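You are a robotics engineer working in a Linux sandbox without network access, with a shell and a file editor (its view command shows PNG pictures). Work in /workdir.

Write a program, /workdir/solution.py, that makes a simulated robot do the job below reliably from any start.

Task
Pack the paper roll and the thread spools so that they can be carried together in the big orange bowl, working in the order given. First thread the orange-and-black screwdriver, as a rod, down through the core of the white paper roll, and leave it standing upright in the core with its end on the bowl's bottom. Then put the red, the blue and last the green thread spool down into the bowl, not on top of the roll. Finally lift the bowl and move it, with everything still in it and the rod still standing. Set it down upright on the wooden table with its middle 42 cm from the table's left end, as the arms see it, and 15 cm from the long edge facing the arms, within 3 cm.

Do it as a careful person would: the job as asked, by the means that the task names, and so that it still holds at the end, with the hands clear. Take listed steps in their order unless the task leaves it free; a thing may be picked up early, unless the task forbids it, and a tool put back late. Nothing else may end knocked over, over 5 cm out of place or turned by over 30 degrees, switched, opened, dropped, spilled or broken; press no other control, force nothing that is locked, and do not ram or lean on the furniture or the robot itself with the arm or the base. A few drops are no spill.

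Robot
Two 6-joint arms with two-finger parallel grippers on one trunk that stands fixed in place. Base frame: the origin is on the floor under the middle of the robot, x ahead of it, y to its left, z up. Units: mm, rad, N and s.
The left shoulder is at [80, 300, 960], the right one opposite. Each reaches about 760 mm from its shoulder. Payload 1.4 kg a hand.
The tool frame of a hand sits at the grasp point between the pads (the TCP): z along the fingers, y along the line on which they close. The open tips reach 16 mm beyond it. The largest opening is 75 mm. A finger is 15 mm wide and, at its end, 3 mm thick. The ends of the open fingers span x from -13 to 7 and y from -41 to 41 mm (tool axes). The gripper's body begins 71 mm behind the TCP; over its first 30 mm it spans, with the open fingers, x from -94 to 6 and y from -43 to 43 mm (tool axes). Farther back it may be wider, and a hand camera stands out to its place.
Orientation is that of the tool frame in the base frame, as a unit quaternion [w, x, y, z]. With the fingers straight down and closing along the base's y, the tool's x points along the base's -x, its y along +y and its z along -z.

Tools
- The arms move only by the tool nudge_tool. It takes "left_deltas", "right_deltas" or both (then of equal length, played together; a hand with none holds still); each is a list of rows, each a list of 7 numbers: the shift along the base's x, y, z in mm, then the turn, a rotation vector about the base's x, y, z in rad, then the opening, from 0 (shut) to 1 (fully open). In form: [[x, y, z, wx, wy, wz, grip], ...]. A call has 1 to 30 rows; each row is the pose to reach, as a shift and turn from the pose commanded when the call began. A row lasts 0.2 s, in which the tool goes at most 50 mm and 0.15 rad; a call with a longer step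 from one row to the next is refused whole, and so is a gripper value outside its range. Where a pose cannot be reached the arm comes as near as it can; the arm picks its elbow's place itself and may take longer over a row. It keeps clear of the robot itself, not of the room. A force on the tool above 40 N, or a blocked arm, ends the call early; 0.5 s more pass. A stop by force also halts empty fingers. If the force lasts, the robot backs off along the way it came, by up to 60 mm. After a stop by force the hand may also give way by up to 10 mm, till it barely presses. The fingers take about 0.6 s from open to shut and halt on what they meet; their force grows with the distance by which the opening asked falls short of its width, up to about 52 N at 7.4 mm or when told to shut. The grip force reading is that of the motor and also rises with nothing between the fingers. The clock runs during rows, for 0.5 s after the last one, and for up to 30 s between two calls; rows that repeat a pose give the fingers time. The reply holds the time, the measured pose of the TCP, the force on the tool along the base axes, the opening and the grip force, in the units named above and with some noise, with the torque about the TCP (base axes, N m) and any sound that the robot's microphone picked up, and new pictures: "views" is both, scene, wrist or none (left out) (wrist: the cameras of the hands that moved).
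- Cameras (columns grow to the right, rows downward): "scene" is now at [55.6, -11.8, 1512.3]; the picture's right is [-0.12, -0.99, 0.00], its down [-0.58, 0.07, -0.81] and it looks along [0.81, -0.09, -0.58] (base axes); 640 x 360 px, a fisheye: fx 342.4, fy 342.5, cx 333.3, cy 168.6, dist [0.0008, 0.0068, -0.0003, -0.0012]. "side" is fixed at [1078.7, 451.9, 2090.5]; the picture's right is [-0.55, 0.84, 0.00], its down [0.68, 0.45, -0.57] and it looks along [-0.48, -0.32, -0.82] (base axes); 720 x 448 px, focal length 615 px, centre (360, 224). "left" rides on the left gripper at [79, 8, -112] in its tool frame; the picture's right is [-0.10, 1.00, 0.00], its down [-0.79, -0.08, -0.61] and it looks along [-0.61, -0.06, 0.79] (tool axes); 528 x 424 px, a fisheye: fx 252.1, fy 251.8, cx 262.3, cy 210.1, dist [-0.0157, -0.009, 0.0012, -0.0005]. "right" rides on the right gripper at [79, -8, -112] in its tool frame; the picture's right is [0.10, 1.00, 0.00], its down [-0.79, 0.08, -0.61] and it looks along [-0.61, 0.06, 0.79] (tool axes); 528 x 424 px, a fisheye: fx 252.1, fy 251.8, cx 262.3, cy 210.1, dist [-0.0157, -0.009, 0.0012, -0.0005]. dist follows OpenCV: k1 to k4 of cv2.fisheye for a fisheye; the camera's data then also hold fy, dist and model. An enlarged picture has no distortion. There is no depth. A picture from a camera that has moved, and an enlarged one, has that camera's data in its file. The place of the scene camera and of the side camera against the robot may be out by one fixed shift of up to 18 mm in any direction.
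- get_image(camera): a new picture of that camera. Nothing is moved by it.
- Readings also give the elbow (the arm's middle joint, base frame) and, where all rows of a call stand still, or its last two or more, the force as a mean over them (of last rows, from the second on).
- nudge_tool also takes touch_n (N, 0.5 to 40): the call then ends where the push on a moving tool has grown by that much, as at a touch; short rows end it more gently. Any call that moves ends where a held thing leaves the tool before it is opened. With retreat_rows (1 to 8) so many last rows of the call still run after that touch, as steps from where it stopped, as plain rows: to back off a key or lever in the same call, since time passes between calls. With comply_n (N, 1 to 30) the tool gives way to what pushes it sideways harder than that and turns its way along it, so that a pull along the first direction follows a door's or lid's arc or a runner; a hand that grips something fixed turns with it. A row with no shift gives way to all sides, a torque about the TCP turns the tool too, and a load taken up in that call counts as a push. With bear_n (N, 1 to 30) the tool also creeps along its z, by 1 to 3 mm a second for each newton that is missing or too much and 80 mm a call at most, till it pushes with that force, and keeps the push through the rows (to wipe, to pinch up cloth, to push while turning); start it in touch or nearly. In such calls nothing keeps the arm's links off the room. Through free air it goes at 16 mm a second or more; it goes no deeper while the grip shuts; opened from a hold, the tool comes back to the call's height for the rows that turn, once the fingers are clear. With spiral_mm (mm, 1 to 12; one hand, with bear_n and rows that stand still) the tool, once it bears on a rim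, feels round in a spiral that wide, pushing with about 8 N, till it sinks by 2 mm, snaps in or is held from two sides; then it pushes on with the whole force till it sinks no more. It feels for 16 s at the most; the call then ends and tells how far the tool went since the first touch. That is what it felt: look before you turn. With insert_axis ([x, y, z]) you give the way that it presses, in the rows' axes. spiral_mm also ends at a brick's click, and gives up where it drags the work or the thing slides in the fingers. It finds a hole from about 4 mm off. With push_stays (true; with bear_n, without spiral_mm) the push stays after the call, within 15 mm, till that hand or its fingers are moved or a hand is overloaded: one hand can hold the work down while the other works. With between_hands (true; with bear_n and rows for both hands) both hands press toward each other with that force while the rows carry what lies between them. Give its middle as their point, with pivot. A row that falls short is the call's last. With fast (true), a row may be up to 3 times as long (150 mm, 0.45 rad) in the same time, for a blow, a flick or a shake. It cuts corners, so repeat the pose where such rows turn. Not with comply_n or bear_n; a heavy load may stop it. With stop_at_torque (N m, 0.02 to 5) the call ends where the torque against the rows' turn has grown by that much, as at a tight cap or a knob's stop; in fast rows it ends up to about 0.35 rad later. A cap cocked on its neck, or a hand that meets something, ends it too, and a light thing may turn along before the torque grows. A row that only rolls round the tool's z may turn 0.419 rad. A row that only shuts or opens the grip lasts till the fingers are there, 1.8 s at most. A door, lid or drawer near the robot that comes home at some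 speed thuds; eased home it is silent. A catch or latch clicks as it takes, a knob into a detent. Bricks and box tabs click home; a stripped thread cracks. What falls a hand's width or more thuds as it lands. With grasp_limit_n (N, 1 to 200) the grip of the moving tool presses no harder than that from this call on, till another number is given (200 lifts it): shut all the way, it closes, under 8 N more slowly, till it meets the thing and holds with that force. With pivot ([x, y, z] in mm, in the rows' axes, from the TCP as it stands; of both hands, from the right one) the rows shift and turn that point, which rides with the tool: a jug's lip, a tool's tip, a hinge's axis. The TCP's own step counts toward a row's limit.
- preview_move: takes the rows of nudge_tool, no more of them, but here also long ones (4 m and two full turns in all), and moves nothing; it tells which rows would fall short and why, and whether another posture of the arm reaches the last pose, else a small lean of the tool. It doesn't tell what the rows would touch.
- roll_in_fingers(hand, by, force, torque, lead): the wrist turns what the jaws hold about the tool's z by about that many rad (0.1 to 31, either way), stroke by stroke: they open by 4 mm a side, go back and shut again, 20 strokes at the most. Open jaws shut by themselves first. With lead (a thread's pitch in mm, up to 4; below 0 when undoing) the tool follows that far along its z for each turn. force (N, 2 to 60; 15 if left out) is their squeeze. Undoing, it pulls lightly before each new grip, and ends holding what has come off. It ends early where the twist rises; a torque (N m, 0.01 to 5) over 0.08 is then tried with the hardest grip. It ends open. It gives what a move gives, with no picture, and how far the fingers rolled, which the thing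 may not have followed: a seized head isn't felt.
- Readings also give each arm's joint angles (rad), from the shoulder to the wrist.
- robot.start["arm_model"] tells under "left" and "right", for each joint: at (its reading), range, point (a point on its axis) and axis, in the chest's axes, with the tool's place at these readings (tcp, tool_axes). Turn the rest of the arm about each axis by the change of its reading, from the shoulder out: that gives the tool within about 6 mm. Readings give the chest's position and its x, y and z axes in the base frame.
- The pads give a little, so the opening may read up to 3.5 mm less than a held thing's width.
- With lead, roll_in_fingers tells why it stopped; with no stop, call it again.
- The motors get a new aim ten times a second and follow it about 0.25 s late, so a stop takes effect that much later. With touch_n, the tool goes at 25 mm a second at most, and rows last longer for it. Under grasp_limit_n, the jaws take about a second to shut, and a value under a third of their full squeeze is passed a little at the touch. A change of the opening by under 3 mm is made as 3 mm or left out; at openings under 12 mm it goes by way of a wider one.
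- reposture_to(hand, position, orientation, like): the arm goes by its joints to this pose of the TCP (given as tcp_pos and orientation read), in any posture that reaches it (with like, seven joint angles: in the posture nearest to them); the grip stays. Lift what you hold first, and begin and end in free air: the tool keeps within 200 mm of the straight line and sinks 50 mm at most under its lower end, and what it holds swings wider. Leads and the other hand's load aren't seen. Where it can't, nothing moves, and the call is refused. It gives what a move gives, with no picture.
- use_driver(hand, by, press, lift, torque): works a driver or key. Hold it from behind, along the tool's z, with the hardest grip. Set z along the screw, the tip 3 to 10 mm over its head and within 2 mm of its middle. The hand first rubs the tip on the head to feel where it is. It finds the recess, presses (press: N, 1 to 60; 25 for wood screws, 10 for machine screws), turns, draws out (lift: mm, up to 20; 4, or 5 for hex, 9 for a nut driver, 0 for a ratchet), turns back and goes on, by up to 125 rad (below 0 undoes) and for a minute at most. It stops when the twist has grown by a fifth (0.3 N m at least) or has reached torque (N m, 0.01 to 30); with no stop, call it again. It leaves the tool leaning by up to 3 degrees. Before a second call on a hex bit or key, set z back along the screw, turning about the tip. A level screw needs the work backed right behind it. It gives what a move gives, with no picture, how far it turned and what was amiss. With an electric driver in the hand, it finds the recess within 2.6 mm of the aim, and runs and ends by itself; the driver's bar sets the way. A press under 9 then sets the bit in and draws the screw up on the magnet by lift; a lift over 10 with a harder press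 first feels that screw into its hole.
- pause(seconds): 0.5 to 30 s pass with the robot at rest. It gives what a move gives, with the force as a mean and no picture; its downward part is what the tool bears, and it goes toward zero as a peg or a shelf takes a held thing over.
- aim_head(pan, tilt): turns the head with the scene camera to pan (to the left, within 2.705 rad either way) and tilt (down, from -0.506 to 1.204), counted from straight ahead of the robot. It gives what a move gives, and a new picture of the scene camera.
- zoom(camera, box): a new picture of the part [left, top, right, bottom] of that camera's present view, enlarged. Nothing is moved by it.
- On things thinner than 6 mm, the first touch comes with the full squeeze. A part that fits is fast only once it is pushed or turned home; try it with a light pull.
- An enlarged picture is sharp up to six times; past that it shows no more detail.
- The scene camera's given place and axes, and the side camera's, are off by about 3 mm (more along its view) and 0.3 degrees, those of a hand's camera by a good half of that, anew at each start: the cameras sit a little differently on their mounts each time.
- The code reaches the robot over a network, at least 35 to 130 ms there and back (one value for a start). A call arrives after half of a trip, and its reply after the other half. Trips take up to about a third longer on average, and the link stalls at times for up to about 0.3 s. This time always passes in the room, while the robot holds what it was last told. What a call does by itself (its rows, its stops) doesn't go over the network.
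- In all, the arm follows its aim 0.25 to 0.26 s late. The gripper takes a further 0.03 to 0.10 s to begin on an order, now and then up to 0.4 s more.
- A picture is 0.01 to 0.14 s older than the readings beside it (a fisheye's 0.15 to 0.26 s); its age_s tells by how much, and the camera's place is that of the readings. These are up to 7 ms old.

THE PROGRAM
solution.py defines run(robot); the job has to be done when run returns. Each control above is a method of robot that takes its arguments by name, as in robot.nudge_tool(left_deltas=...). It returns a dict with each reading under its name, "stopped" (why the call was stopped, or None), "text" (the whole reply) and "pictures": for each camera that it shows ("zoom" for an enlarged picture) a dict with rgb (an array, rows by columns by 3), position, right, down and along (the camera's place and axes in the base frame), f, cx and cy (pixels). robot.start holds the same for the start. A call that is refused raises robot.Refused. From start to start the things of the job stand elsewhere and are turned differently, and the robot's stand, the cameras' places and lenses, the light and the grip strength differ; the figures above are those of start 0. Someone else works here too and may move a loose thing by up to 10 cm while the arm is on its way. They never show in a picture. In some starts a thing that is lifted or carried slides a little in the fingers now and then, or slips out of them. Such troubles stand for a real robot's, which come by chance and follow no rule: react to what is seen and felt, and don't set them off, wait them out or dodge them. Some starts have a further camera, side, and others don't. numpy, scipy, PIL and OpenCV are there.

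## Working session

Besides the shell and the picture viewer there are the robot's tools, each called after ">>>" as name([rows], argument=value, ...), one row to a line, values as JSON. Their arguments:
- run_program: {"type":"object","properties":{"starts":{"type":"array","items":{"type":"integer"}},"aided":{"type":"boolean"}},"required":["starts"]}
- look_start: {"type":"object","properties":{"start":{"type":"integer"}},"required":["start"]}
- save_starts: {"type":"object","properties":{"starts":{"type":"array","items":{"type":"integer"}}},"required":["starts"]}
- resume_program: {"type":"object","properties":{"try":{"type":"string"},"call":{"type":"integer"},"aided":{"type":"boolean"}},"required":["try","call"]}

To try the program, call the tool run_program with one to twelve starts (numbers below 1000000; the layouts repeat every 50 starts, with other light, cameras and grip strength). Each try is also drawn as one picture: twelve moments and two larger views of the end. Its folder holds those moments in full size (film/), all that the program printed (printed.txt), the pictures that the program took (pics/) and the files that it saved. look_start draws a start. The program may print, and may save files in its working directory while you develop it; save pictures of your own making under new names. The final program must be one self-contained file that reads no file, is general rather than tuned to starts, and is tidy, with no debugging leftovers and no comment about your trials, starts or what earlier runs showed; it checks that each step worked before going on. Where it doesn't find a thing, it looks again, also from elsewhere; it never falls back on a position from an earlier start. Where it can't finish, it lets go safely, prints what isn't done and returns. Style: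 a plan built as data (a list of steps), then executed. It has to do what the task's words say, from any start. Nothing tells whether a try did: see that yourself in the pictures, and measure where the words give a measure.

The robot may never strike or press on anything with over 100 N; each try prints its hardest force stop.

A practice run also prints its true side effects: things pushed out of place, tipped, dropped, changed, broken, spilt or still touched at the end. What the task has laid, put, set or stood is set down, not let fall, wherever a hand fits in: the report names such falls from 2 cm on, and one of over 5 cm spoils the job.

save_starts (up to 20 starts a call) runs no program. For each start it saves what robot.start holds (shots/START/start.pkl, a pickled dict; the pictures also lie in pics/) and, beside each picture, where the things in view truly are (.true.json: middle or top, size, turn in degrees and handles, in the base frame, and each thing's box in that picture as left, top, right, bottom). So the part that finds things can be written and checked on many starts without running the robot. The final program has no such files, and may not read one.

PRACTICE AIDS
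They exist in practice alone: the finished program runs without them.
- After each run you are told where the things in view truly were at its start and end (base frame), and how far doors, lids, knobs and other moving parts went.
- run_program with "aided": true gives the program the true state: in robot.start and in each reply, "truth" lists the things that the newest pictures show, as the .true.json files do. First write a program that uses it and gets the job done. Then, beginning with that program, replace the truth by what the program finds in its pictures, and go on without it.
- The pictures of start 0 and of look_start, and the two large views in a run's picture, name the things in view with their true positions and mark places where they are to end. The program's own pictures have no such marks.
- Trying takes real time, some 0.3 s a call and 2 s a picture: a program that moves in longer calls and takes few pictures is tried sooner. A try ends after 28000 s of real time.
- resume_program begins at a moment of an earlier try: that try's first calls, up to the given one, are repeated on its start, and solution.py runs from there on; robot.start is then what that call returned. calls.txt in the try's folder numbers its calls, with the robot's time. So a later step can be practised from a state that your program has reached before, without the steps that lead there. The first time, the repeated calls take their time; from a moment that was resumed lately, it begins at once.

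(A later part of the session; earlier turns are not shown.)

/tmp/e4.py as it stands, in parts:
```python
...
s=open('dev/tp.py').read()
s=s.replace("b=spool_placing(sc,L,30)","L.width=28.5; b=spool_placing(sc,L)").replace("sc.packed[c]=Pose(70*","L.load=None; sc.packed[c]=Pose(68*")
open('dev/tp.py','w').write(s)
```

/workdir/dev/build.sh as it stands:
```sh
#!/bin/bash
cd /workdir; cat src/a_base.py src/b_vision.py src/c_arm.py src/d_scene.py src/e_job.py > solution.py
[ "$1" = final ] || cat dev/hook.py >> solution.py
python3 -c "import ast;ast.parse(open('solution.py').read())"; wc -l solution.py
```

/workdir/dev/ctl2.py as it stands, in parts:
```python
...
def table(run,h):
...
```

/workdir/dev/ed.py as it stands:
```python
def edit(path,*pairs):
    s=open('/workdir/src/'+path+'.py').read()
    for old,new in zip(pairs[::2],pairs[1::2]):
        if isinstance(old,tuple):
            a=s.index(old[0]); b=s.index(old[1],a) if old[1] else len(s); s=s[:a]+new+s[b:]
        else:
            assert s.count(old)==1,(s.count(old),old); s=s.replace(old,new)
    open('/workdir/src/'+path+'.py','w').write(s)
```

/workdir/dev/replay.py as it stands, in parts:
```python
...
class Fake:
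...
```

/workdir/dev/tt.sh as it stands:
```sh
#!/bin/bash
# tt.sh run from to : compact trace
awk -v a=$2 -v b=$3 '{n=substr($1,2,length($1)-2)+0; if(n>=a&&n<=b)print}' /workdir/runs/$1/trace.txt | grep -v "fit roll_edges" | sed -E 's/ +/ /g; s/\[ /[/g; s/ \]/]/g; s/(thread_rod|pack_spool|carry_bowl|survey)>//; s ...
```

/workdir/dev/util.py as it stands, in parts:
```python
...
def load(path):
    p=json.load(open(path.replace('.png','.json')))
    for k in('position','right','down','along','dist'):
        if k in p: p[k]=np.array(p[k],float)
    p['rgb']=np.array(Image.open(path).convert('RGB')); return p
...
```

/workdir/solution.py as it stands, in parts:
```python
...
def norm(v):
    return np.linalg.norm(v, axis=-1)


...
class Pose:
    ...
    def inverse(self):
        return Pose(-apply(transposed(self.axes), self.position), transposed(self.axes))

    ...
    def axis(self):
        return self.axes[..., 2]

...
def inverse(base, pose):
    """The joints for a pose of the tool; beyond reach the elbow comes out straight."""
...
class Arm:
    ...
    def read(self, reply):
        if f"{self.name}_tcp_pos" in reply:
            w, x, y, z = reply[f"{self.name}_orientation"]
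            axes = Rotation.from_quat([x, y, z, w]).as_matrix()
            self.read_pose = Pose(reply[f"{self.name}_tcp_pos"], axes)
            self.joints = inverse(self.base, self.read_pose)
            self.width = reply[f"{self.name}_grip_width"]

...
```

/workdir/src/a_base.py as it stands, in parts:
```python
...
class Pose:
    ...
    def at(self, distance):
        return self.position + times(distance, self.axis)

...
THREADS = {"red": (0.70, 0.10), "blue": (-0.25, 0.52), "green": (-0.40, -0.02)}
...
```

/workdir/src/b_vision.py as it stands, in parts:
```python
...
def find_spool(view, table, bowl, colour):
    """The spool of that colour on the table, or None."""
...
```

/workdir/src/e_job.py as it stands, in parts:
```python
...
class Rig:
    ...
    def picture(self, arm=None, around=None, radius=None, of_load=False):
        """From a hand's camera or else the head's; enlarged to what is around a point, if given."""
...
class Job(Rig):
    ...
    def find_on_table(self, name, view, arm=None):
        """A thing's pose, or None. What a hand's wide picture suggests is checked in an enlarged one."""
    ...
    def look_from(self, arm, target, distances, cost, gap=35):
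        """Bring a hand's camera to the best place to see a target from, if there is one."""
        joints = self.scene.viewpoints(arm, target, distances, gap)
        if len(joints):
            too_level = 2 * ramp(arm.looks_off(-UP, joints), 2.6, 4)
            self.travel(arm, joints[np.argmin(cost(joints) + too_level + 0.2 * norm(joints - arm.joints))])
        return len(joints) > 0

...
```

View /workdir/dev/m.png

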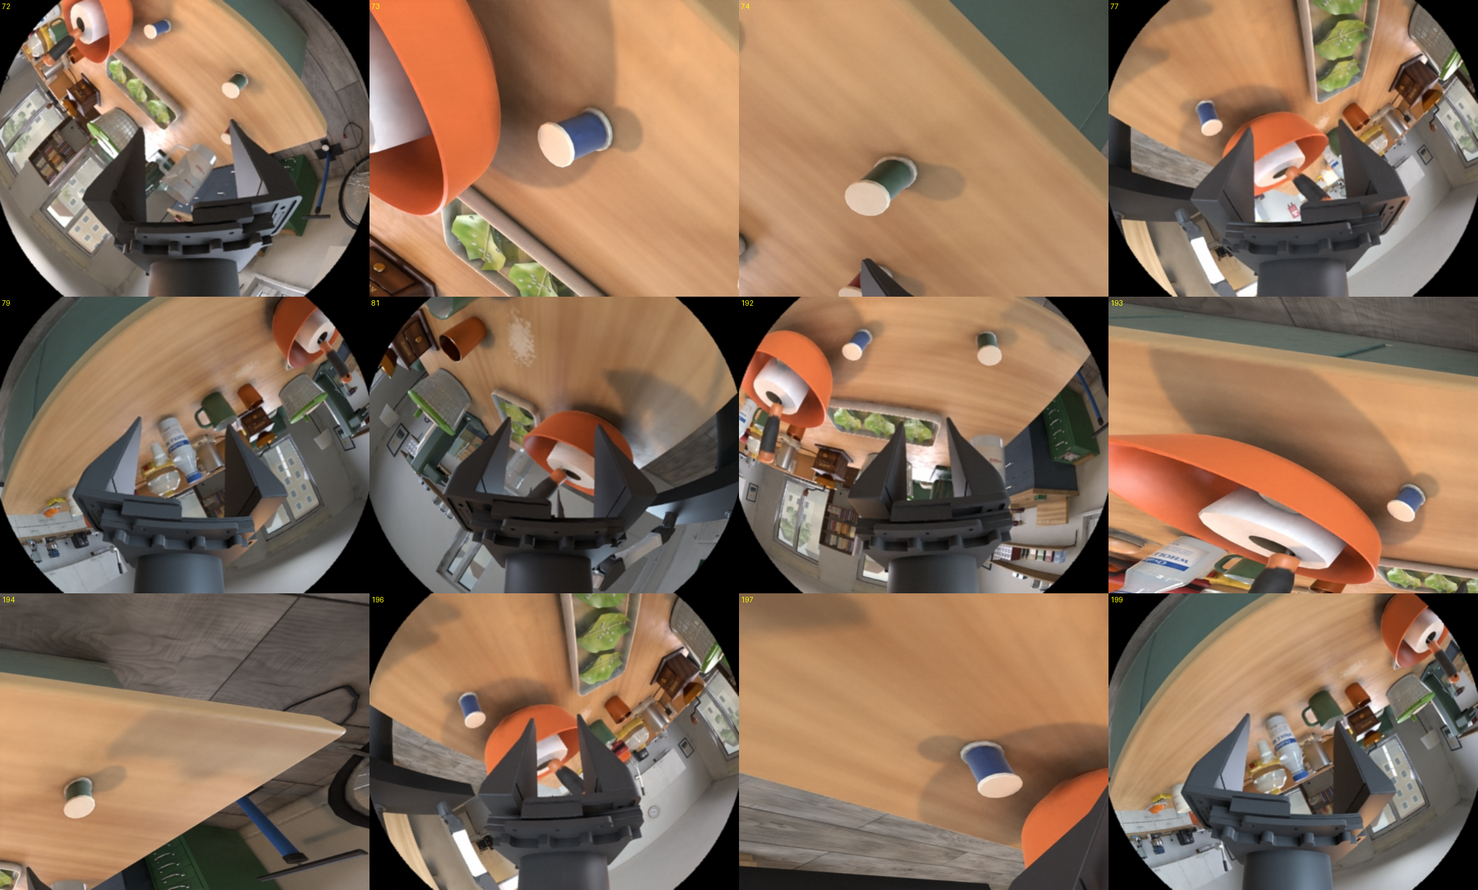

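```bash
cd /workdir; python3 - <<'E'
import sys; sys.path.insert(0,'dev')
from ed import edit
edit('e_job',
("    def find_on_table(self, name, view, arm=None):","    def look_from(self"),
'''    def find_on_table(self, name, view, arm):
        """A thing's pose, or None. What a hand's wide picture suggests is checked in an enlarged one."""
        find = (partial(find_spool, colour=name, least=0.5 if arm else 0.63) if name in THREADS
                else find_rod)
        pose = find(view, self.scene.table, self.scene.bowl)
        if pose and arm:
            middle, radius = (pose.position, 90) if name in THREADS else (pose.at(-50), 140)
            pose = find(self.picture(arm, middle, radius), self.scene.table, self.scene.bowl)
        return pose

''')
edit('b_vision',"def find_spool(view, table, bowl, colour):","def find_spool(view, table, bowl, colour, least):",
"if support > 0.65 and on_bare_wood","if support > least and on_bare_wood")
E
dev/build.sh; rm -rf src_v19; cp -r src src_v19
```

```text
2043 solution.py
```

>>> run_program(starts=[50,51,52,53,54,55,56,57,58,59,60,61])

```text
start 50: the program ran to its end; ended at 403 s after 206 calls; force stops 0; side effects: none; picture: runs/029_start50/film.png
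truly, at the start (base frame, mm): cross screwdriver middle [519.0, -206.0, 915.0], turned 174.0 degrees; red thread spool middle [586.0, 424.0, 922.0], turned -138.0 degrees; plastic bowl middle [500.0, 4.0, 951.0], turned 90.0 degrees; blue thread spool middle [592.0, 203.0, 922.0], turned 5.0 degrees; green thread spool middle [386.0, 189.0, 922.0], turned 126.0 degrees; table edge top [485.0, -450.0, 900.0], turned 90.0 degrees; toilet roll middle [500.0, 4.0, 956.0], turned 90.0 degrees; lettuce leaf middle [700.0, 244.0, 915.0], turned 94.0 degrees; green mug middle [704.0, -294.0, 945.0], turned -110.0 degrees; whole milk bottle middle [690.0, -426.0, 994.0], turned -90.0 degrees; salad dish middle [700.0, 154.0, 912.0], turned 90.0 degrees; lettuce leaf middle [700.0, 154.0, 915.0], turned 90.0 degrees; water jug middle [718.0, 415.0, 980.0], turned -95.0 degrees
truly, at the end (base frame, mm): cross screwdriver middle [508.0, 88.0, 1007.0], turned -141.0 degrees; mixbowl top [497.0, 81.0, 907.0], turned 91.0 degrees; red thread spool middle [440.0, 118.0, 954.0], turned 124.0 degrees; plastic bowl middle [497.0, 81.0, 951.0], turned 91.0 degrees; blue thread spool middle [479.0, 147.0, 955.0], turned -64.0 degrees; green thread spool middle [432.0, 65.0, 952.0], turned -124.0 degrees; table edge top [485.0, -450.0, 900.0], turned 90.0 degrees
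truly, parts that move: frother button slides from 0 (shut) to 3 (open) mm: -0 at the start, -0 to -0 on the way, -0 at the end
[90] put the red spool into the bowl: it is no longer where it was
[206] Done.

start 51: the program ran to its end; ended at 425 s after 227 calls; force stops 0; side effects: green thread spool was let fall 2 cm into its place; picture: runs/029_start51/film.png
truly, at the start (base frame, mm): cross screwdriver middle [552.0, -313.0, 915.0], turned 170.0 degrees; mixbowl top [611.0, -100.0, 907.0], turned 90.0 degrees; red thread spool middle [661.0, 257.0, 922.0], turned -95.0 degrees; plastic bowl middle [611.0, -100.0, 951.0], turned 90.0 degrees; blue thread spool middle [504.0, 59.0, 922.0], turned -5.0 degrees; green thread spool middle [441.0, 236.0, 922.0], turned -124.0 degrees; table edge top [535.0, -500.0, 900.0], turned 90.0 degrees; toilet roll middle [611.0, -100.0, 956.0], turned 90.0 degrees
truly, at the end (base frame, mm): cross screwdriver middle [559.0, 35.0, 1007.0], turned -164.0 degrees; mixbowl top [547.0, 30.0, 907.0], turned 89.0 degrees; red thread spool middle [493.0, 70.0, 953.0], turned -101.0 degrees; plastic bowl middle [547.0, 30.0, 951.0], turned 89.0 degrees; blue thread spool middle [481.0, 41.0, 952.0], turned 11.0 degrees; green thread spool middle [526.0, 94.0, 953.0], turned -91.0 degrees; table edge top [535.0, -500.0, 900.0], turned 90.0 degrees
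truly, parts that move: frother button slides from 0 (shut) to 3 (open) mm: -0 at the start, -0 to -0 on the way, -0 at the end; spinner lid turns from 0 (shut) to 100 (open) degrees: -0 at the start, -0 to -0 on the way, -0 at the end; spinner crank turns from 0 (shut) to 360 (open) degrees: -0 at the start, -0 to -0 on the way, -0 at the end
[114] put the blue spool into the bowl: it is no longer where it was
[189] carry the bowl to its place: stopped in row 4 (left hand): the held thing left the tool; the commanded pose is now the measured one
[227] Done.

start 52: the program ran to its end; ended at 385 s after 200 calls; force stops 0; side effects: none; picture: runs/029_start52/film.png
truly, at the start (base frame, mm): cross screwdriver middle [569.0, -317.0, 915.0], turned -83.0 degrees; mixbowl top [500.0, -66.0, 907.0], turned 90.0 degrees; red thread spool middle [456.0, 309.0, 922.0], turned 94.0 degrees; plastic bowl middle [500.0, -66.0, 951.0], turned 90.0 degrees; blue thread spool middle [556.0, 269.0, 922.0], turned 178.0 degrees; green thread spool middle [474.0, 162.0, 922.0], turned 31.0 degrees; table edge top [485.0, -400.0, 900.0], turned 90.0 degrees; toilet roll middle [500.0, -66.0, 956.0], turned 90.0 degrees; green mug middle [704.0, -364.0, 945.0], turned -110.0 degrees; lettuce leaf middle [700.0, 174.0, 915.0], turned 94.0 degrees; water jug middle [718.0, 345.0, 980.0], turned -95.0 degrees; whole milk bottle middle [690.0, -496.0, 994.0], turned -90.0 degrees; salad dish middle [700.0, 84.0, 912.0], turned 90.0 degrees; lettuce leaf middle [700.0, 84.0, 915.0], turned 90.0 degrees
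truly, at the end (base frame, mm): cross screwdriver middle [512.0, 140.0, 1007.0], turned -167.0 degrees; mixbowl top [500.0, 130.0, 907.0], turned 88.0 degrees; red thread spool middle [445.0, 168.0, 954.0], turned 132.0 degrees; plastic bowl middle [500.0, 130.0, 951.0], turned 88.0 degrees; blue thread spool middle [491.0, 197.0, 954.0], turned 140.0 degrees; green thread spool middle [434.0, 123.0, 953.0], turned 135.0 degrees; table edge top [485.0, -400.0, 900.0], turned 90.0 degrees; lid middle [690.0, -496.0, 1083.0], turned -90.0 degrees
truly, parts that move: frother button slides from 0 (shut) to 3 (open) mm: -0 at the start, -0 to -0 on the way, -0 at the end
[188] carry the bowl to its place: the bowl has slid in the fingers
[200] Done.

start 53: the program ran to its end; ended at 359 s after 198 calls; force stops 0; side effects: none; picture: runs/029_start53/film.png
truly, at the start (base frame, mm): cross screwdriver middle [482.0, -379.0, 915.0], turned 151.0 degrees; mixbowl top [500.0, -80.0, 907.0], turned 90.0 degrees; red thread spool middle [454.0, 163.0, 922.0], turned 53.0 degrees; plastic bowl middle [500.0, -80.0, 951.0], turned 90.0 degrees; blue thread spool middle [546.0, 186.0, 922.0], turned -2.0 degrees; green thread spool middle [400.0, 345.0, 922.0], turned 176.0 degrees; table edge top [485.0, -450.0, 900.0], turned 90.0 degrees; toilet roll middle [500.0, -80.0, 956.0], turned 90.0 degrees; lettuce leaf middle [700.0, 160.0, 915.0], turned 94.0 degrees; whole milk bottle middle [690.0, -510.0, 994.0], turned -90.0 degrees; salad dish middle [700.0, 70.0, 912.0], turned 90.0 degrees; lettuce leaf middle [700.0, 70.0, 915.0], turned 90.0 degrees; water jug middle [718.0, 331.0, 980.0], turned -95.0 degrees
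truly, at the end (base frame, mm): cross screwdriver middle [512.0, 75.0, 1008.0], turned -180.0 degrees; mixbowl top [498.0, 78.0, 907.0], turned 93.0 degrees; red thread spool middle [444.0, 117.0, 952.0], turned 99.0 degrees; plastic bowl middle [498.0, 78.0, 951.0], turned 93.0 degrees; blue thread spool middle [479.0, 142.0, 953.0], turned -1.0 degrees; green thread spool middle [431.0, 76.0, 954.0], turned -108.0 degrees; table edge top [485.0, -450.0, 900.0], turned 90.0 degrees; lid middle [690.0, -510.0, 1083.0], turned -90.0 degrees; whole milk bottle middle [690.0, -510.0, 994.0], turned -90.0 degrees
[198] Done.

start 54: the program ran to its end; ended at 373 s after 199 calls; force stops 0; side effects: none; picture: runs/029_start54/film.png
truly, at the start (base frame, mm): cross screwdriver middle [436.0, -276.0, 915.0], turned -14.0 degrees; mixbowl top [577.0, -50.0, 907.0], turned 90.0 degrees; red thread spool middle [682.0, 370.0, 922.0], turned 1.0 degrees; plastic bowl middle [577.0, -50.0, 951.0], turned 90.0 degrees; blue thread spool middle [431.0, 234.0, 922.0], turned -145.0 degrees; green thread spool middle [421.0, 151.0, 922.0], turned -105.0 degrees; table edge top [485.0, -450.0, 900.0], turned 90.0 degrees; toilet roll middle [577.0, -50.0, 956.0], turned 90.0 degrees
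truly, at the end (base frame, mm): cross screwdriver middle [513.0, 90.0, 1007.0], turned -163.0 degrees; mixbowl top [501.0, 82.0, 907.0], turned 90.0 degrees; red thread spool middle [446.0, 119.0, 952.0], turned -42.0 degrees; plastic bowl middle [501.0, 82.0, 951.0], turned 90.0 degrees; blue thread spool middle [434.0, 87.0, 954.0], turned -70.0 degrees; green thread spool middle [471.0, 140.0, 950.0], turned -65.0 degrees; table edge top [485.0, -450.0, 900.0], turned 90.0 degrees
truly, parts that move: soda maker head slides from 0 (shut) to 90 (open) mm: 89.2 at the start, 89.2 to 89.2 on the way, 89.2 at the end; spinner lid turns from 0 (shut) to 100 (open) degrees: -0 at the start, -0 to -0 on the way, -0 at the end; spinner basket turns from 0 (shut) to 360 (open) degrees: 0 at the start, 0 to 0 on the way, 0 at the end; spinner crank turns from 0 (shut) to 360 (open) degrees: -0 at the start, -0 to -0 on the way, -0 at the end
[199] Done.

start 55: the program ran to its end; ended at 366 s after 194 calls; force stops 0; side effects: none; picture: runs/029_start55/film.png
truly, at the start (base frame, mm): cross screwdriver middle [452.0, -315.0, 915.0], turned -62.0 degrees; mixbowl top [500.0, -61.0, 907.0], turned 90.0 degrees; red thread spool middle [488.0, 122.0, 922.0], turned 69.0 degrees; plastic bowl middle [500.0, -61.0, 951.0], turned 90.0 degrees; blue thread spool middle [589.0, 125.0, 922.0], turned 155.0 degrees; green thread spool middle [401.0, 183.0, 922.0], turned -149.0 degrees; table edge top [485.0, -500.0, 900.0], turned 90.0 degrees; lettuce leaf middle [700.0, 179.0, 915.0], turned 94.0 degrees; toilet roll middle [500.0, -61.0, 956.0], turned 90.0 degrees; water jug middle [718.0, 350.0, 980.0], turned -95.0 degrees; whole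 milk bottle middle [690.0, -491.0, 994.0], turned -90.0 degrees; salad dish middle [700.0, 89.0, 912.0], turned 90.0 degrees; lettuce leaf middle [700.0, 89.0, 915.0], turned 90.0 degrees
truly, at the end (base frame, mm): cross screwdriver middle [508.0, 25.0, 1007.0], turned 131.0 degrees; mixbowl top [496.0, 32.0, 907.0], turned 89.0 degrees; red thread spool middle [446.0, 75.0, 951.0], turned 112.0 degrees; plastic bowl middle [496.0, 32.0, 951.0], turned 89.0 degrees; blue thread spool middle [429.0, 25.0, 954.0], turned 156.0 degrees; green thread spool middle [487.0, 98.0, 954.0], turned -134.0 degrees; table edge top [485.0, -500.0, 900.0], turned 90.0 degrees; lid middle [690.0, -491.0, 1083.0], turned -90.0 degrees
[45] stand the screwdriver in the roll's core: stopped in row 5 (right hand): the held thing left the tool; the commanded pose is now the measured one
[194] Done.

start 56: the program ran to its end; ended at 507 s after 262 calls; force stops 0; side effects: blue thread spool was let fall 2 cm into its place; picture: runs/029_start56/film.png
truly, at the start (base frame, mm): cross screwdriver middle [488.0, -328.0, 915.0], turned 176.0 degrees; mixbowl top [550.0, -149.0, 907.0], turned 90.0 degrees; red thread spool middle [515.0, 227.0, 922.0], turned -91.0 degrees; plastic bowl middle [550.0, -149.0, 951.0], turned 90.0 degrees; blue thread spool middle [563.0, 167.0, 922.0], turned 99.0 degrees; green thread spool middle [509.0, 277.0, 922.0], turned 31.0 degrees; table edge top [535.0, -500.0, 900.0], turned 90.0 degrees; toilet roll middle [550.0, -149.0, 956.0], turned 90.0 degrees
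truly, at the end (base frame, mm): cross screwdriver middle [562.0, 30.0, 1008.0], turned 170.0 degrees; mixbowl top [548.0, 27.0, 907.0], turned 91.0 degrees; red thread spool middle [501.0, 72.0, 951.0], turned 174.0 degrees; plastic bowl middle [548.0, 27.0, 951.0], turned 91.0 degrees; blue thread spool middle [484.0, 41.0, 951.0], turned 124.0 degrees; green thread spool middle [532.0, 92.0, 953.0], turned 56.0 degrees; table edge top [535.0, -500.0, 900.0], turned 90.0 degrees
[70] stand the screwdriver in the roll's core: it doesn't show in the fingers
[119] put the red spool into the bowl: it is no longer where it was
[221] carry the bowl to its place: stopped in row 8 (left hand): the held thing left the tool; the commanded pose is now the measured one
[262] Done.

start 57: the program ran to its end; ended at 381 s after 209 calls; force stops 0; side effects: none; picture: runs/029_start57/film.png
truly, at the start (base frame, mm): cross screwdriver middle [583.0, -257.0, 915.0], turned 4.0 degrees; mixbowl top [568.0, -50.0, 907.0], turned 90.0 degrees; red thread spool middle [542.0, 264.0, 922.0], turned -15.0 degrees; plastic bowl middle [568.0, -50.0, 951.0], turned 90.0 degrees; blue thread spool middle [646.0, 118.0, 922.0], turned -138.0 degrees; green thread spool middle [480.0, 125.0, 922.0], turned 116.0 degrees; table edge top [485.0, -450.0, 900.0], turned 90.0 degrees; toilet roll middle [568.0, -50.0, 956.0], turned 90.0 degrees
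truly, at the end (base frame, mm): cross screwdriver middle [516.0, 87.0, 1007.0], turned -147.0 degrees; red thread spool middle [449.0, 120.0, 953.0], turned 17.0 degrees; plastic bowl middle [504.0, 81.0, 951.0], turned 90.0 degrees; blue thread spool middle [473.0, 140.0, 951.0], turned 174.0 degrees; green thread spool middle [437.0, 79.0, 954.0], turned -158.0 degrees; table edge top [485.0, -450.0, 900.0], turned 90.0 degrees
truly, parts that move: spinner lid turns from 0 (shut) to 100 (open) degrees: -0 at the start, -0 to -0 on the way, -0 at the end; spinner crank turns from 0 (shut) to 360 (open) degrees: -0 at the start, -0 to -0 on the way, -0 at the end; spinner basket turns from 0 (shut) to 360 (open) degrees: 0 at the start, 0 to 0 on the way, 0 at the end
[209] Done.

start 58: the program ran to its end; ended at 377 s after 209 calls; force stops 0; side effects: none; picture: runs/029_start58/film.png
truly, at the start (base frame, mm): cross screwdriver middle [541.0, -318.0, 915.0], turned -149.0 degrees; red thread spool middle [648.0, 426.0, 922.0], turned 44.0 degrees; plastic bowl middle [550.0, 2.0, 951.0], turned 90.0 degrees; blue thread spool middle [552.0, 158.0, 922.0], turned 35.0 degrees; green thread spool middle [572.0, 402.0, 922.0], turned 80.0 degrees; table edge top [535.0, -450.0, 900.0], turned 90.0 degrees; toilet roll middle [550.0, 2.0, 956.0], turned 90.0 degrees
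truly, at the end (base frame, mm): cross screwdriver middle [561.0, 86.0, 1008.0], turned -138.0 degrees; mixbowl top [551.0, 77.0, 907.0], turned 91.0 degrees; red thread spool middle [494.0, 111.0, 953.0], turned -14.0 degrees; plastic bowl middle [551.0, 77.0, 951.0], turned 91.0 degrees; blue thread spool middle [522.0, 137.0, 953.0], turned 40.0 degrees; green thread spool middle [486.0, 60.0, 951.0], turned 112.0 degrees; table edge top [535.0, -450.0, 900.0], turned 90.0 degrees
[96] put the red spool into the bowl: stopped in row 6 (left hand): the held thing left the tool; the commanded pose is now the measured one
[209] Done.

start 59: the program ran to its end; ended at 390 s after 210 calls; force stops 0; side effects: none; picture: runs/029_start59/film.png
truly, at the start (base frame, mm): cross screwdriver middle [528.0, -340.0, 915.0], turned 66.0 degrees; mixbowl top [550.0, -115.0, 907.0], turned 90.0 degrees; red thread spool middle [506.0, 118.0, 922.0], turned 51.0 degrees; plastic bowl middle [550.0, -115.0, 951.0], turned 90.0 degrees; blue thread spool middle [564.0, 64.0, 922.0], turned 58.0 degrees; green thread spool middle [444.0, 92.0, 922.0], turned -36.0 degrees; table edge top [535.0, -450.0, 900.0], turned 90.0 degrees; whole milk bottle middle [740.0, -545.0, 994.0], turned -90.0 degrees
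truly, at the end (base frame, mm): cross screwdriver middle [530.0, 80.0, 1006.0], turned 0.0 degrees; mixbowl top [550.0, 79.0, 907.0], turned 91.0 degrees; red thread spool middle [490.0, 110.0, 954.0], turned 110.0 degrees; plastic bowl middle [550.0, 79.0, 951.0], turned 91.0 degrees; blue thread spool middle [519.0, 138.0, 951.0], turned 77.0 degrees; green thread spool middle [483.0, 67.0, 954.0], turned 55.0 degrees; table edge top [535.0, -450.0, 900.0], turned 90.0 degrees
[141] put the green spool into the bowl: the left arm has no clear way
[210] Done.

start 60: the program ran to its end; ended at 374 s after 198 calls; force stops 0; side effects: none; picture: runs/029_start60/film.png
truly, at the start (base frame, mm): cross screwdriver middle [474.0, -349.0, 915.0], turned -125.0 degrees; mixbowl top [500.0, -81.0, 907.0], turned 90.0 degrees; red thread spool middle [491.0, 297.0, 922.0], turned 79.0 degrees; plastic bowl middle [500.0, -81.0, 951.0], turned 90.0 degrees; blue thread spool middle [442.0, 184.0, 922.0], turned 75.0 degrees; green thread spool middle [385.0, 296.0, 922.0], turned 66.0 degrees; table edge top [485.0, -450.0, 900.0], turned 90.0 degrees; lettuce leaf middle [700.0, 159.0, 915.0], turned 94.0 degrees; water jug middle [718.0, 330.0, 980.0], turned -95.0 degrees; toilet roll middle [500.0, -81.0, 956.0], turned 90.0 degrees; whole milk bottle middle [690.0, -511.0, 994.0], turned -90.0 degrees
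truly, at the end (base frame, mm): cross screwdriver middle [510.0, 77.0, 1008.0], turned -176.0 degrees; mixbowl top [496.0, 79.0, 907.0], turned 90.0 degrees; red thread spool middle [445.0, 121.0, 951.0], turned 111.0 degrees; plastic bowl middle [496.0, 79.0, 951.0], turned 90.0 degrees; blue thread spool middle [429.0, 82.0, 953.0], turned 159.0 degrees; green thread spool middle [487.0, 145.0, 953.0], turned 84.0 degrees; table edge top [485.0, -450.0, 900.0], turned 90.0 degrees
[198] Done.

start 61: the program ran to its end; ended at 384 s after 206 calls; force stops 0; side effects: none; picture: runs/029_start61/film.png
truly, at the start (base frame, mm): cross screwdriver middle [464.0, -312.0, 915.0], turned 105.0 degrees; mixbowl top [550.0, -48.0, 907.0], turned 90.0 degrees; red thread spool middle [652.0, 377.0, 922.0], turned -121.0 degrees; plastic bowl middle [550.0, -48.0, 951.0], turned 90.0 degrees; blue thread spool middle [484.0, 131.0, 922.0], turned -43.0 degrees; green thread spool middle [533.0, 250.0, 922.0], turned -51.0 degrees; table edge top [535.0, -400.0, 900.0], turned 90.0 degrees; toilet roll middle [550.0, -48.0, 956.0], turned 90.0 degrees
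truly, at the end (base frame, mm): cross screwdriver middle [566.0, 115.0, 1007.0], turned 155.0 degrees; mixbowl top [554.0, 126.0, 907.0], turned 86.0 degrees; red thread spool middle [507.0, 172.0, 951.0], turned -162.0 degrees; plastic bowl middle [554.0, 126.0, 951.0], turned 86.0 degrees; blue thread spool middle [546.0, 192.0, 953.0], turned -40.0 degrees; green thread spool middle [487.0, 125.0, 954.0], turned 16.0 degrees; table edge top [535.0, -400.0, 900.0], turned 90.0 degrees
[36] stand the screwdriver in the roll's core: it is no longer where it was
[206] Done.
```

```bash
cd /workdir; for r in runs/029_start*; do echo -n "$r: "; grep -E "put_in_gap>fingers" $r/trace.txt | sed -E 's/.*p\[([^]]*)\].*/\1/' | awk '{printf "%s  ", $3}'; grep -E "bowl_near" -A1 $r/trace.txt | grep "fit edges" | tail -1 | awk '{print $NF}'; done; dev/tt.sh 029_start56 62 74 140;  dev/tt.sh 029_start59 128 146 140 | grep -v "fit edges"
```

```text
runs/029_start50: 982.6  986.3  982.6  902.6]
runs/029_start51: 1003.9  1011.5  1014.6  898.1]
runs/029_start52: 992.2  993.  992.9  907.5]
runs/029_start53: 971.1  985.5  980.1  905.8]
runs/029_start54: 992.7  994.3  991.5  910.4]
runs/029_start55: 977.8  975.1  978.5  904.2]
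runs/029_start56: 991.1  1002.6  999.2  ]
runs/029_start57: 983.3  985.4  985.4  906.9]
runs/029_start58: 977.9  978.3  982.1  ]
runs/029_start59: 993.7  989.2  999.9  898.3]
runs/029_start60: 985.3  991.6  992.  905.5]
runs/029_start61: 996.6  993.3  996.7  906.1]
[62] take>descend r:3 p[498.1 -403.3 926.6] F[-0.8 0.7 -0.1] w55.8 miss [-0.7 0.5 -1.3] 
[63] take>descend r:2 p[500. -403.3 926.4] F[-6. 1.5 -1.1] w55.8 miss [0.6 0.6 4.5] 
[64] take>fingers r:2 p[500.3 -404.7 925.3] F[-1.4 0.9 1.] w33.3 
[65] take r:6 p[499.8 -404.8 984.8] F[-3. 0.9 -2.8] w33.3 miss [-1.6 -0.1 -0.5] 
[66] insert_rod>travel r:29 p[537.7 -139.9 1187.1] F[5. 3.3 3.5] w33.3 
[67] insert_rod>face_rod>look_from>travel l:29 p[454.3 7.6 1137.2] F[-3.1 1.8 -0.6] w74.9 
[68] insert_rod>face_rod>sight_bowl>sees_bowl get_image left 
[68] fit edges 0.92 moved [-2.3 -1.4 -2.8] at [551.6 -153.3 914.9]
[69] insert_rod zoom scene 
[70] insert_rod zoom left 
[70] fit rod_edges 0.05 moved [0.2 -2.3 1.5] at [549.7 -153.9 1200.9]
[70] fit rod_edges 0.60 moved [-0.9 2. -4.1] at [548.6 -149.6 1195.4]
[70] fit rod_edges 0.17 moved [0.7 3.2 -0.1] at [546.2 -147.3 1189.8]
[70] fit rod_edges 0.66 moved [2.8 1.4 5.4] at [548.2 -149.1 1195.2]
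[70] PRINT stand the screwdriver in the roll's core: it doesn't show in the fingers
[71] recover>travel l:29 p[244.6 531. 1059.4] F[2.4 2.4 2.3] w74.9 
[72] recover>lay_down>travel r:30 p[502.3 -401.3 1001.] F[2.6 0.1 0.5] w33.0 
[73] recover>lay_down>travel r:3 p[499.5 -405.8 992.6] F[-3.5 0.2 -1.4] w33.0 
[74] recover>lay_down>descend r:8 p[502.1 -404.1 946.8] F[2.7 -0.1 0.4] w33.0 miss [1.4 0.6 -3.5] 
[128] look_around>park>travel l:12 p[246.8 536.3 1063.4] F[2. 2. 2.6] w36.3 
[129] look_around>find_bowl>bowl_near zoom scene 
[130] look_around>rod_stands zoom scene 
[130] fit handle_edges 0.42 moved [4.6 3.7 0.2] at [520.3 -118.6 1053.2]
[130] fit handle_edges 0.35 moved [-4. 3. -0.3] at [521.5 -119.3 1056.5]
[130] fit handle_edges 0.18 moved [1.4 -5.9 0.2] at [522.8 -110.6 1053.2]
[131] look_around>outlooks zoom scene 
[132] take>travel l:30 p[451.3 142.8 1007.3] F[-8.6 0.8 -3.6] w56.1 
[133] take>travel l:6 p[443. 92. 1004.6] F[1.1 -0.1 1.7] w56.1 
[134] take zoom left 
[134] fit spool_edges 0.67 moved [0.5 1. -0.9] at [438.6 84.9 920.2]
[135] take>descend l:6 p[446.1 93.1 972.] F[1.4 -1.5 0.8] w56.1 miss [0.5 -1.1 0.1] 
[136] take zoom left 
[136] fit spool_edges 0.94 moved [0. 1.6 -0.4] at [438.6 86. 920.1]
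[137] take>descend l:4 p[445.7 95.1 956.8] F[2.5 -0.4 2.4] w56.1 miss [-0.4 -0.5 -0.7] 
[138] take>descend l:3 p[446.1 95.7 946.5] F[-0.6 0.4 1.7] w56.1 miss [-0.2 0.2 -1.] 
[139] take>descend l:2 p[447.7 95.1 942.6] F[-3.6 0.5 1.3] w56.1 miss [1.3 -0.4 1.1] 
[140] take>fingers l:2 p[447.6 94.3 941.7] F[-0.1 0.3 1.8] w29.0 
[141] take l:6 p[443.4 96.7 996.9] F[-3.5 -0.4 -2.2] w29.0 miss [-2.8 2. -4.8] 
[141] PRINT put the green spool into the bowl: the left arm has no clear way
[142] recover>lay_down>descend l:6 p[448.7 93.1 973.5] F[3.4 0.6 1.1] w29.0 miss [1.8 -1.4 6.8] 
[143] recover>lay_down>descend l:5 p[447.6 94.2 951.6] F[1.4 -0.4 1.7] w29.0 miss [0.2 -0.2 -0.1] 
[144] recover>lay_down>descend l:3 p[446.4 95. 944.9] F[0.2 -0.1 1.6] w29.0 miss [-1.1 0.7 0.2] 
[145] recover>lay_down>descend l:2 p[448.2 92.6 941.3] F[2.3 -0.1 2.6] w29.0 miss [0.6 -1.7 0.6] 
[146] recover>lay_down>release>fingers l:2 p[448.3 92.4 940.8] F[-0.4 -0.4 1.3] w46.9 
```

```bash
cd /workdir; OMP_NUM_THREADS=1 timeout 400 python3 dev/replay.py runs/029_start56 70
```

```text
(no output)
```

View /workdir/dev/m.png

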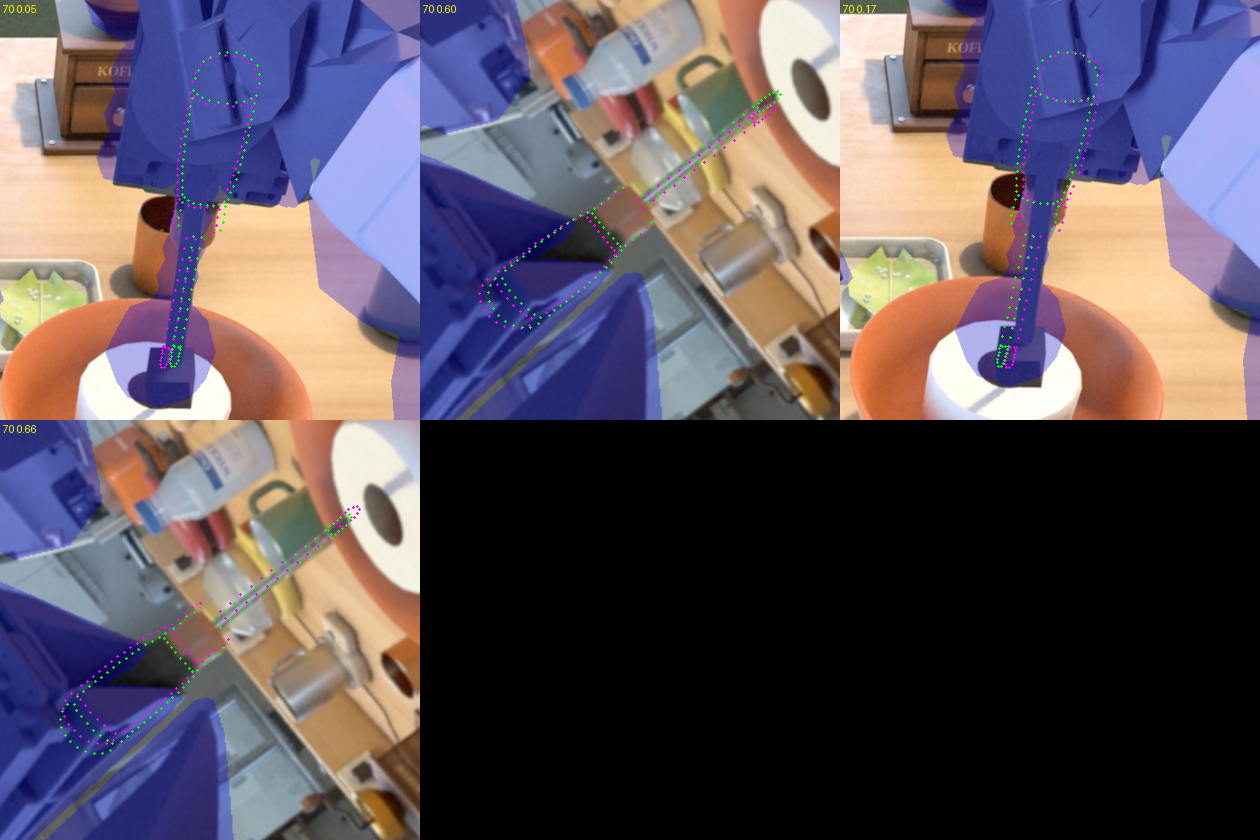

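```bash
cd /workdir; grep -E "put_in_gap" runs/029_start51/trace.txt | tr -s ' ' | cut -c1-150 | tail -14; cat > dev/t29.py <<'E'
import sys,pickle,types,io,contextlib,cv2,numpy as np
sys.path.insert(0,'/workdir/dev'); import replay as R
run=sys.argv[1]
L=pickle.load(open(run+'/log.pkl','rb')); M=types.ModuleType('sol'); sys.modules['sol']=M; G=M.__dict__
exec(compile(open(run+'/solution.py').read(),'sol','exec'),G); G['_KEEP']=True
class Sink:
    def append(s,f): pass
G['_FITS']=Sink(); G['_pack']=lambda r:None
def state(sc):
    pp=lambda p:(np.array(p.position),np.array(p.axes)) if p else None
    return dict(table=(sc.table.corner,sc.table.inward,sc.table.rightward),bowl=pp(sc.bowl),loose={k:pp(v) for k,v in sc.loose.items()},packed={k:pp(v) for k,v in sc.packed.items()},clutter=sc.clutter_from,
        arms=[dict(joints=a.joints,error=a.error,opening=a.opening,width=a.width,load=a.load,hold=pp(a.hold)) for a in sc.arms])
S=[]
sp=G['spool_placing']
def f(sc,arm):
    w=sp(sc,arm); s=sc.bowl.inverse@w[-1]@arm.hold; S.append(('place',len(G['_LOG'])-1,state(sc)))
    sys.stderr.write(f"{len(G['_LOG'])-1} {arm.load} plan h {s.position[2]:.0f} r {np.linalg.norm(s.position[:2]):.0f} lean {s.lean:.2f} tilt {np.arccos(-w[-1].axis[2]):.2f} hold {arm.hold.position}\n"); return w
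G['spool_placing']=f
fi=G['Rig'].fingers
def g(self,arms,op):
    a=arms[0]
    if 30<op<40 and a.name=='left' and a.hold and len(arms)==1: sys.stderr.write(f"   released at {(self.scene.bowl.inverse@a.pose@a.hold).position[2]:.0f}\n")
    return fi(self,arms,op)
G['Rig'].fingers=g
ro=G['Scene'].route
def r(sc,arm,goal):
    try: return ro(sc,arm,goal)
    except G['Trouble']: S.append(('route',goal,state(sc))); raise
G['Scene'].route=r
try:
    with contextlib.redirect_stdout(io.StringIO()): G['run'](R.Fake(L,int(sys.argv[2])))
except R.End: pass
pickle.dump(S,open('dev/state_'+run.split('/')[-1]+'.pkl','wb'))
E
(OMP_NUM_THREADS=1 timeout 500 python3 dev/t29.py runs/029_start51 175 > dev/o1.txt 2>&1 &  OMP_NUM_THREADS=1 timeout 500 python3 dev/t29.py runs/029_start59 175 > dev/o2.txt 2>&1; wait); cat dev/o1.txt dev/o2.txt
```

```text
[139] pack_spool>put_in_gap l:6 p[ 526.2 -92.6 1031.8] F[ 0. 1.1 -3.1] w36.8 miss [ -0.3 -0. -11.6] 
[140] pack_spool>put_in_gap l:5 p[ 525.1 -91.9 1085.1] F[ 1.4 -1.4 -0.7] w36.8 miss [ 1. -1.6 0.6] 
[158] pack_spool>put_in_gap>travel l:15 p[ 570.8 -18.4 1091. ] F[0.8 0.6 1.2] w28.7 
[159] pack_spool>put_in_gap>sight_bowl>sees_bowl get_image left 
[160] pack_spool>put_in_gap zoom left 
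[161] pack_spool>put_in_gap>travel l:3 p[ 574.5 -16.2 1086.6] F[-5.7 3.4 -3. ] w28.7 
[162] pack_spool>put_in_gap>descend l:4 p[ 578.7 -18.7 1063.9] F[ 2.3 -0.8 1.9] w28.7 miss [ 2.2 -1. -3. ] 
[163] pack_spool>put_in_gap>descend l:4 p[ 577.9 -18.6 1053.5] F[-0.2 1. 0. ] w28.7 miss [-0.2 0.1 4.9] 
[164] pack_spool>put_in_gap>descend l:4 p[ 579.2 -21. 1019.8] F[-1.7 1.1 -1.9] w28.7 miss [ -0.7 0.5 -13.9] 
[165] pack_spool>put_in_gap>descend l:3 p[ 581.9 -26.9 1027.5] F[-7.6 4.2 -2.4] w28.7 miss [-0.1 0.1 11.9] 
[166] pack_spool>put_in_gap>descend l:3 p[ 582.7 -26.4 1019.1] F[-2.5 0.8 1.7] w28.7 miss [0.4 0.6 3.6] 
[167] pack_spool>put_in_gap>fingers l:2 p[ 582.3 -27.1 1014.6] F[2.8 0.2 1.3] w36.7 
[168] pack_spool>put_in_gap l:7 p[ 578.9 -18.5 1048.5] F[13.3 -6.5 4. ] w36.7 miss [ 0.6 0.3 -0.1] 
[169] pack_spool>put_in_gap l:5 p[ 576. -17.9 1083.3] F[ 7.8 -4.3 3.8] w36.7 miss [ 0.6 -0.8 -5.6] 
92 red plan h 62 r 71 lean 0.03 tilt 0.77 hold [14.1 -0.  20.8]
95 red plan h 62 r 71 lean 0.04 tilt 0.77 hold [14.2  0.9 20.8]
   released at 60
128 blue plan h 76 r 76 lean 0.09 tilt 0.89 hold [11.6  0.  18. ]
131 blue plan h 76 r 73 lean 0.09 tilt 0.89 hold [11.1  0.7 17.4]
   released at 78
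157 green plan h 76 r 76 lean 0.09 tilt 0.89 hold [11.   0.  18.1]
160 green plan h 76 r 71 lean 0.09 tilt 0.89 hold [10.5 -0.2 19.7]
   released at 80
77 red plan h 66 r 71 lean 0.07 tilt 0.73 hold [ 9.9  0.  19. ]
80 red plan h 70 r 73 lean 0.18 tilt 0.77 hold [ 9.3 -0.8 25.6]
83 red plan h 70 r 73 lean 0.18 tilt 0.77 hold [ 9.1 -1.4 25.3]
   released at 72
110 blue plan h 64 r 71 lean 0.03 tilt 0.77 hold [12.5 -0.  19.6]
113 blue plan h 66 r 71 lean 0.04 tilt 0.77 hold [12.3 -0.9 19.2]
   released at 68
141 green plan h 74 r 71 lean 0.09 tilt 0.89 hold [13.  -0.  18.6]
162 green plan h 74 r 71 lean 0.05 tilt 0.85 hold [14.3  0.  20.2]
165 green plan h 72 r 73 lean 0.08 tilt 0.89 hold [14.9 -0.3 20. ]
   released at 74
```

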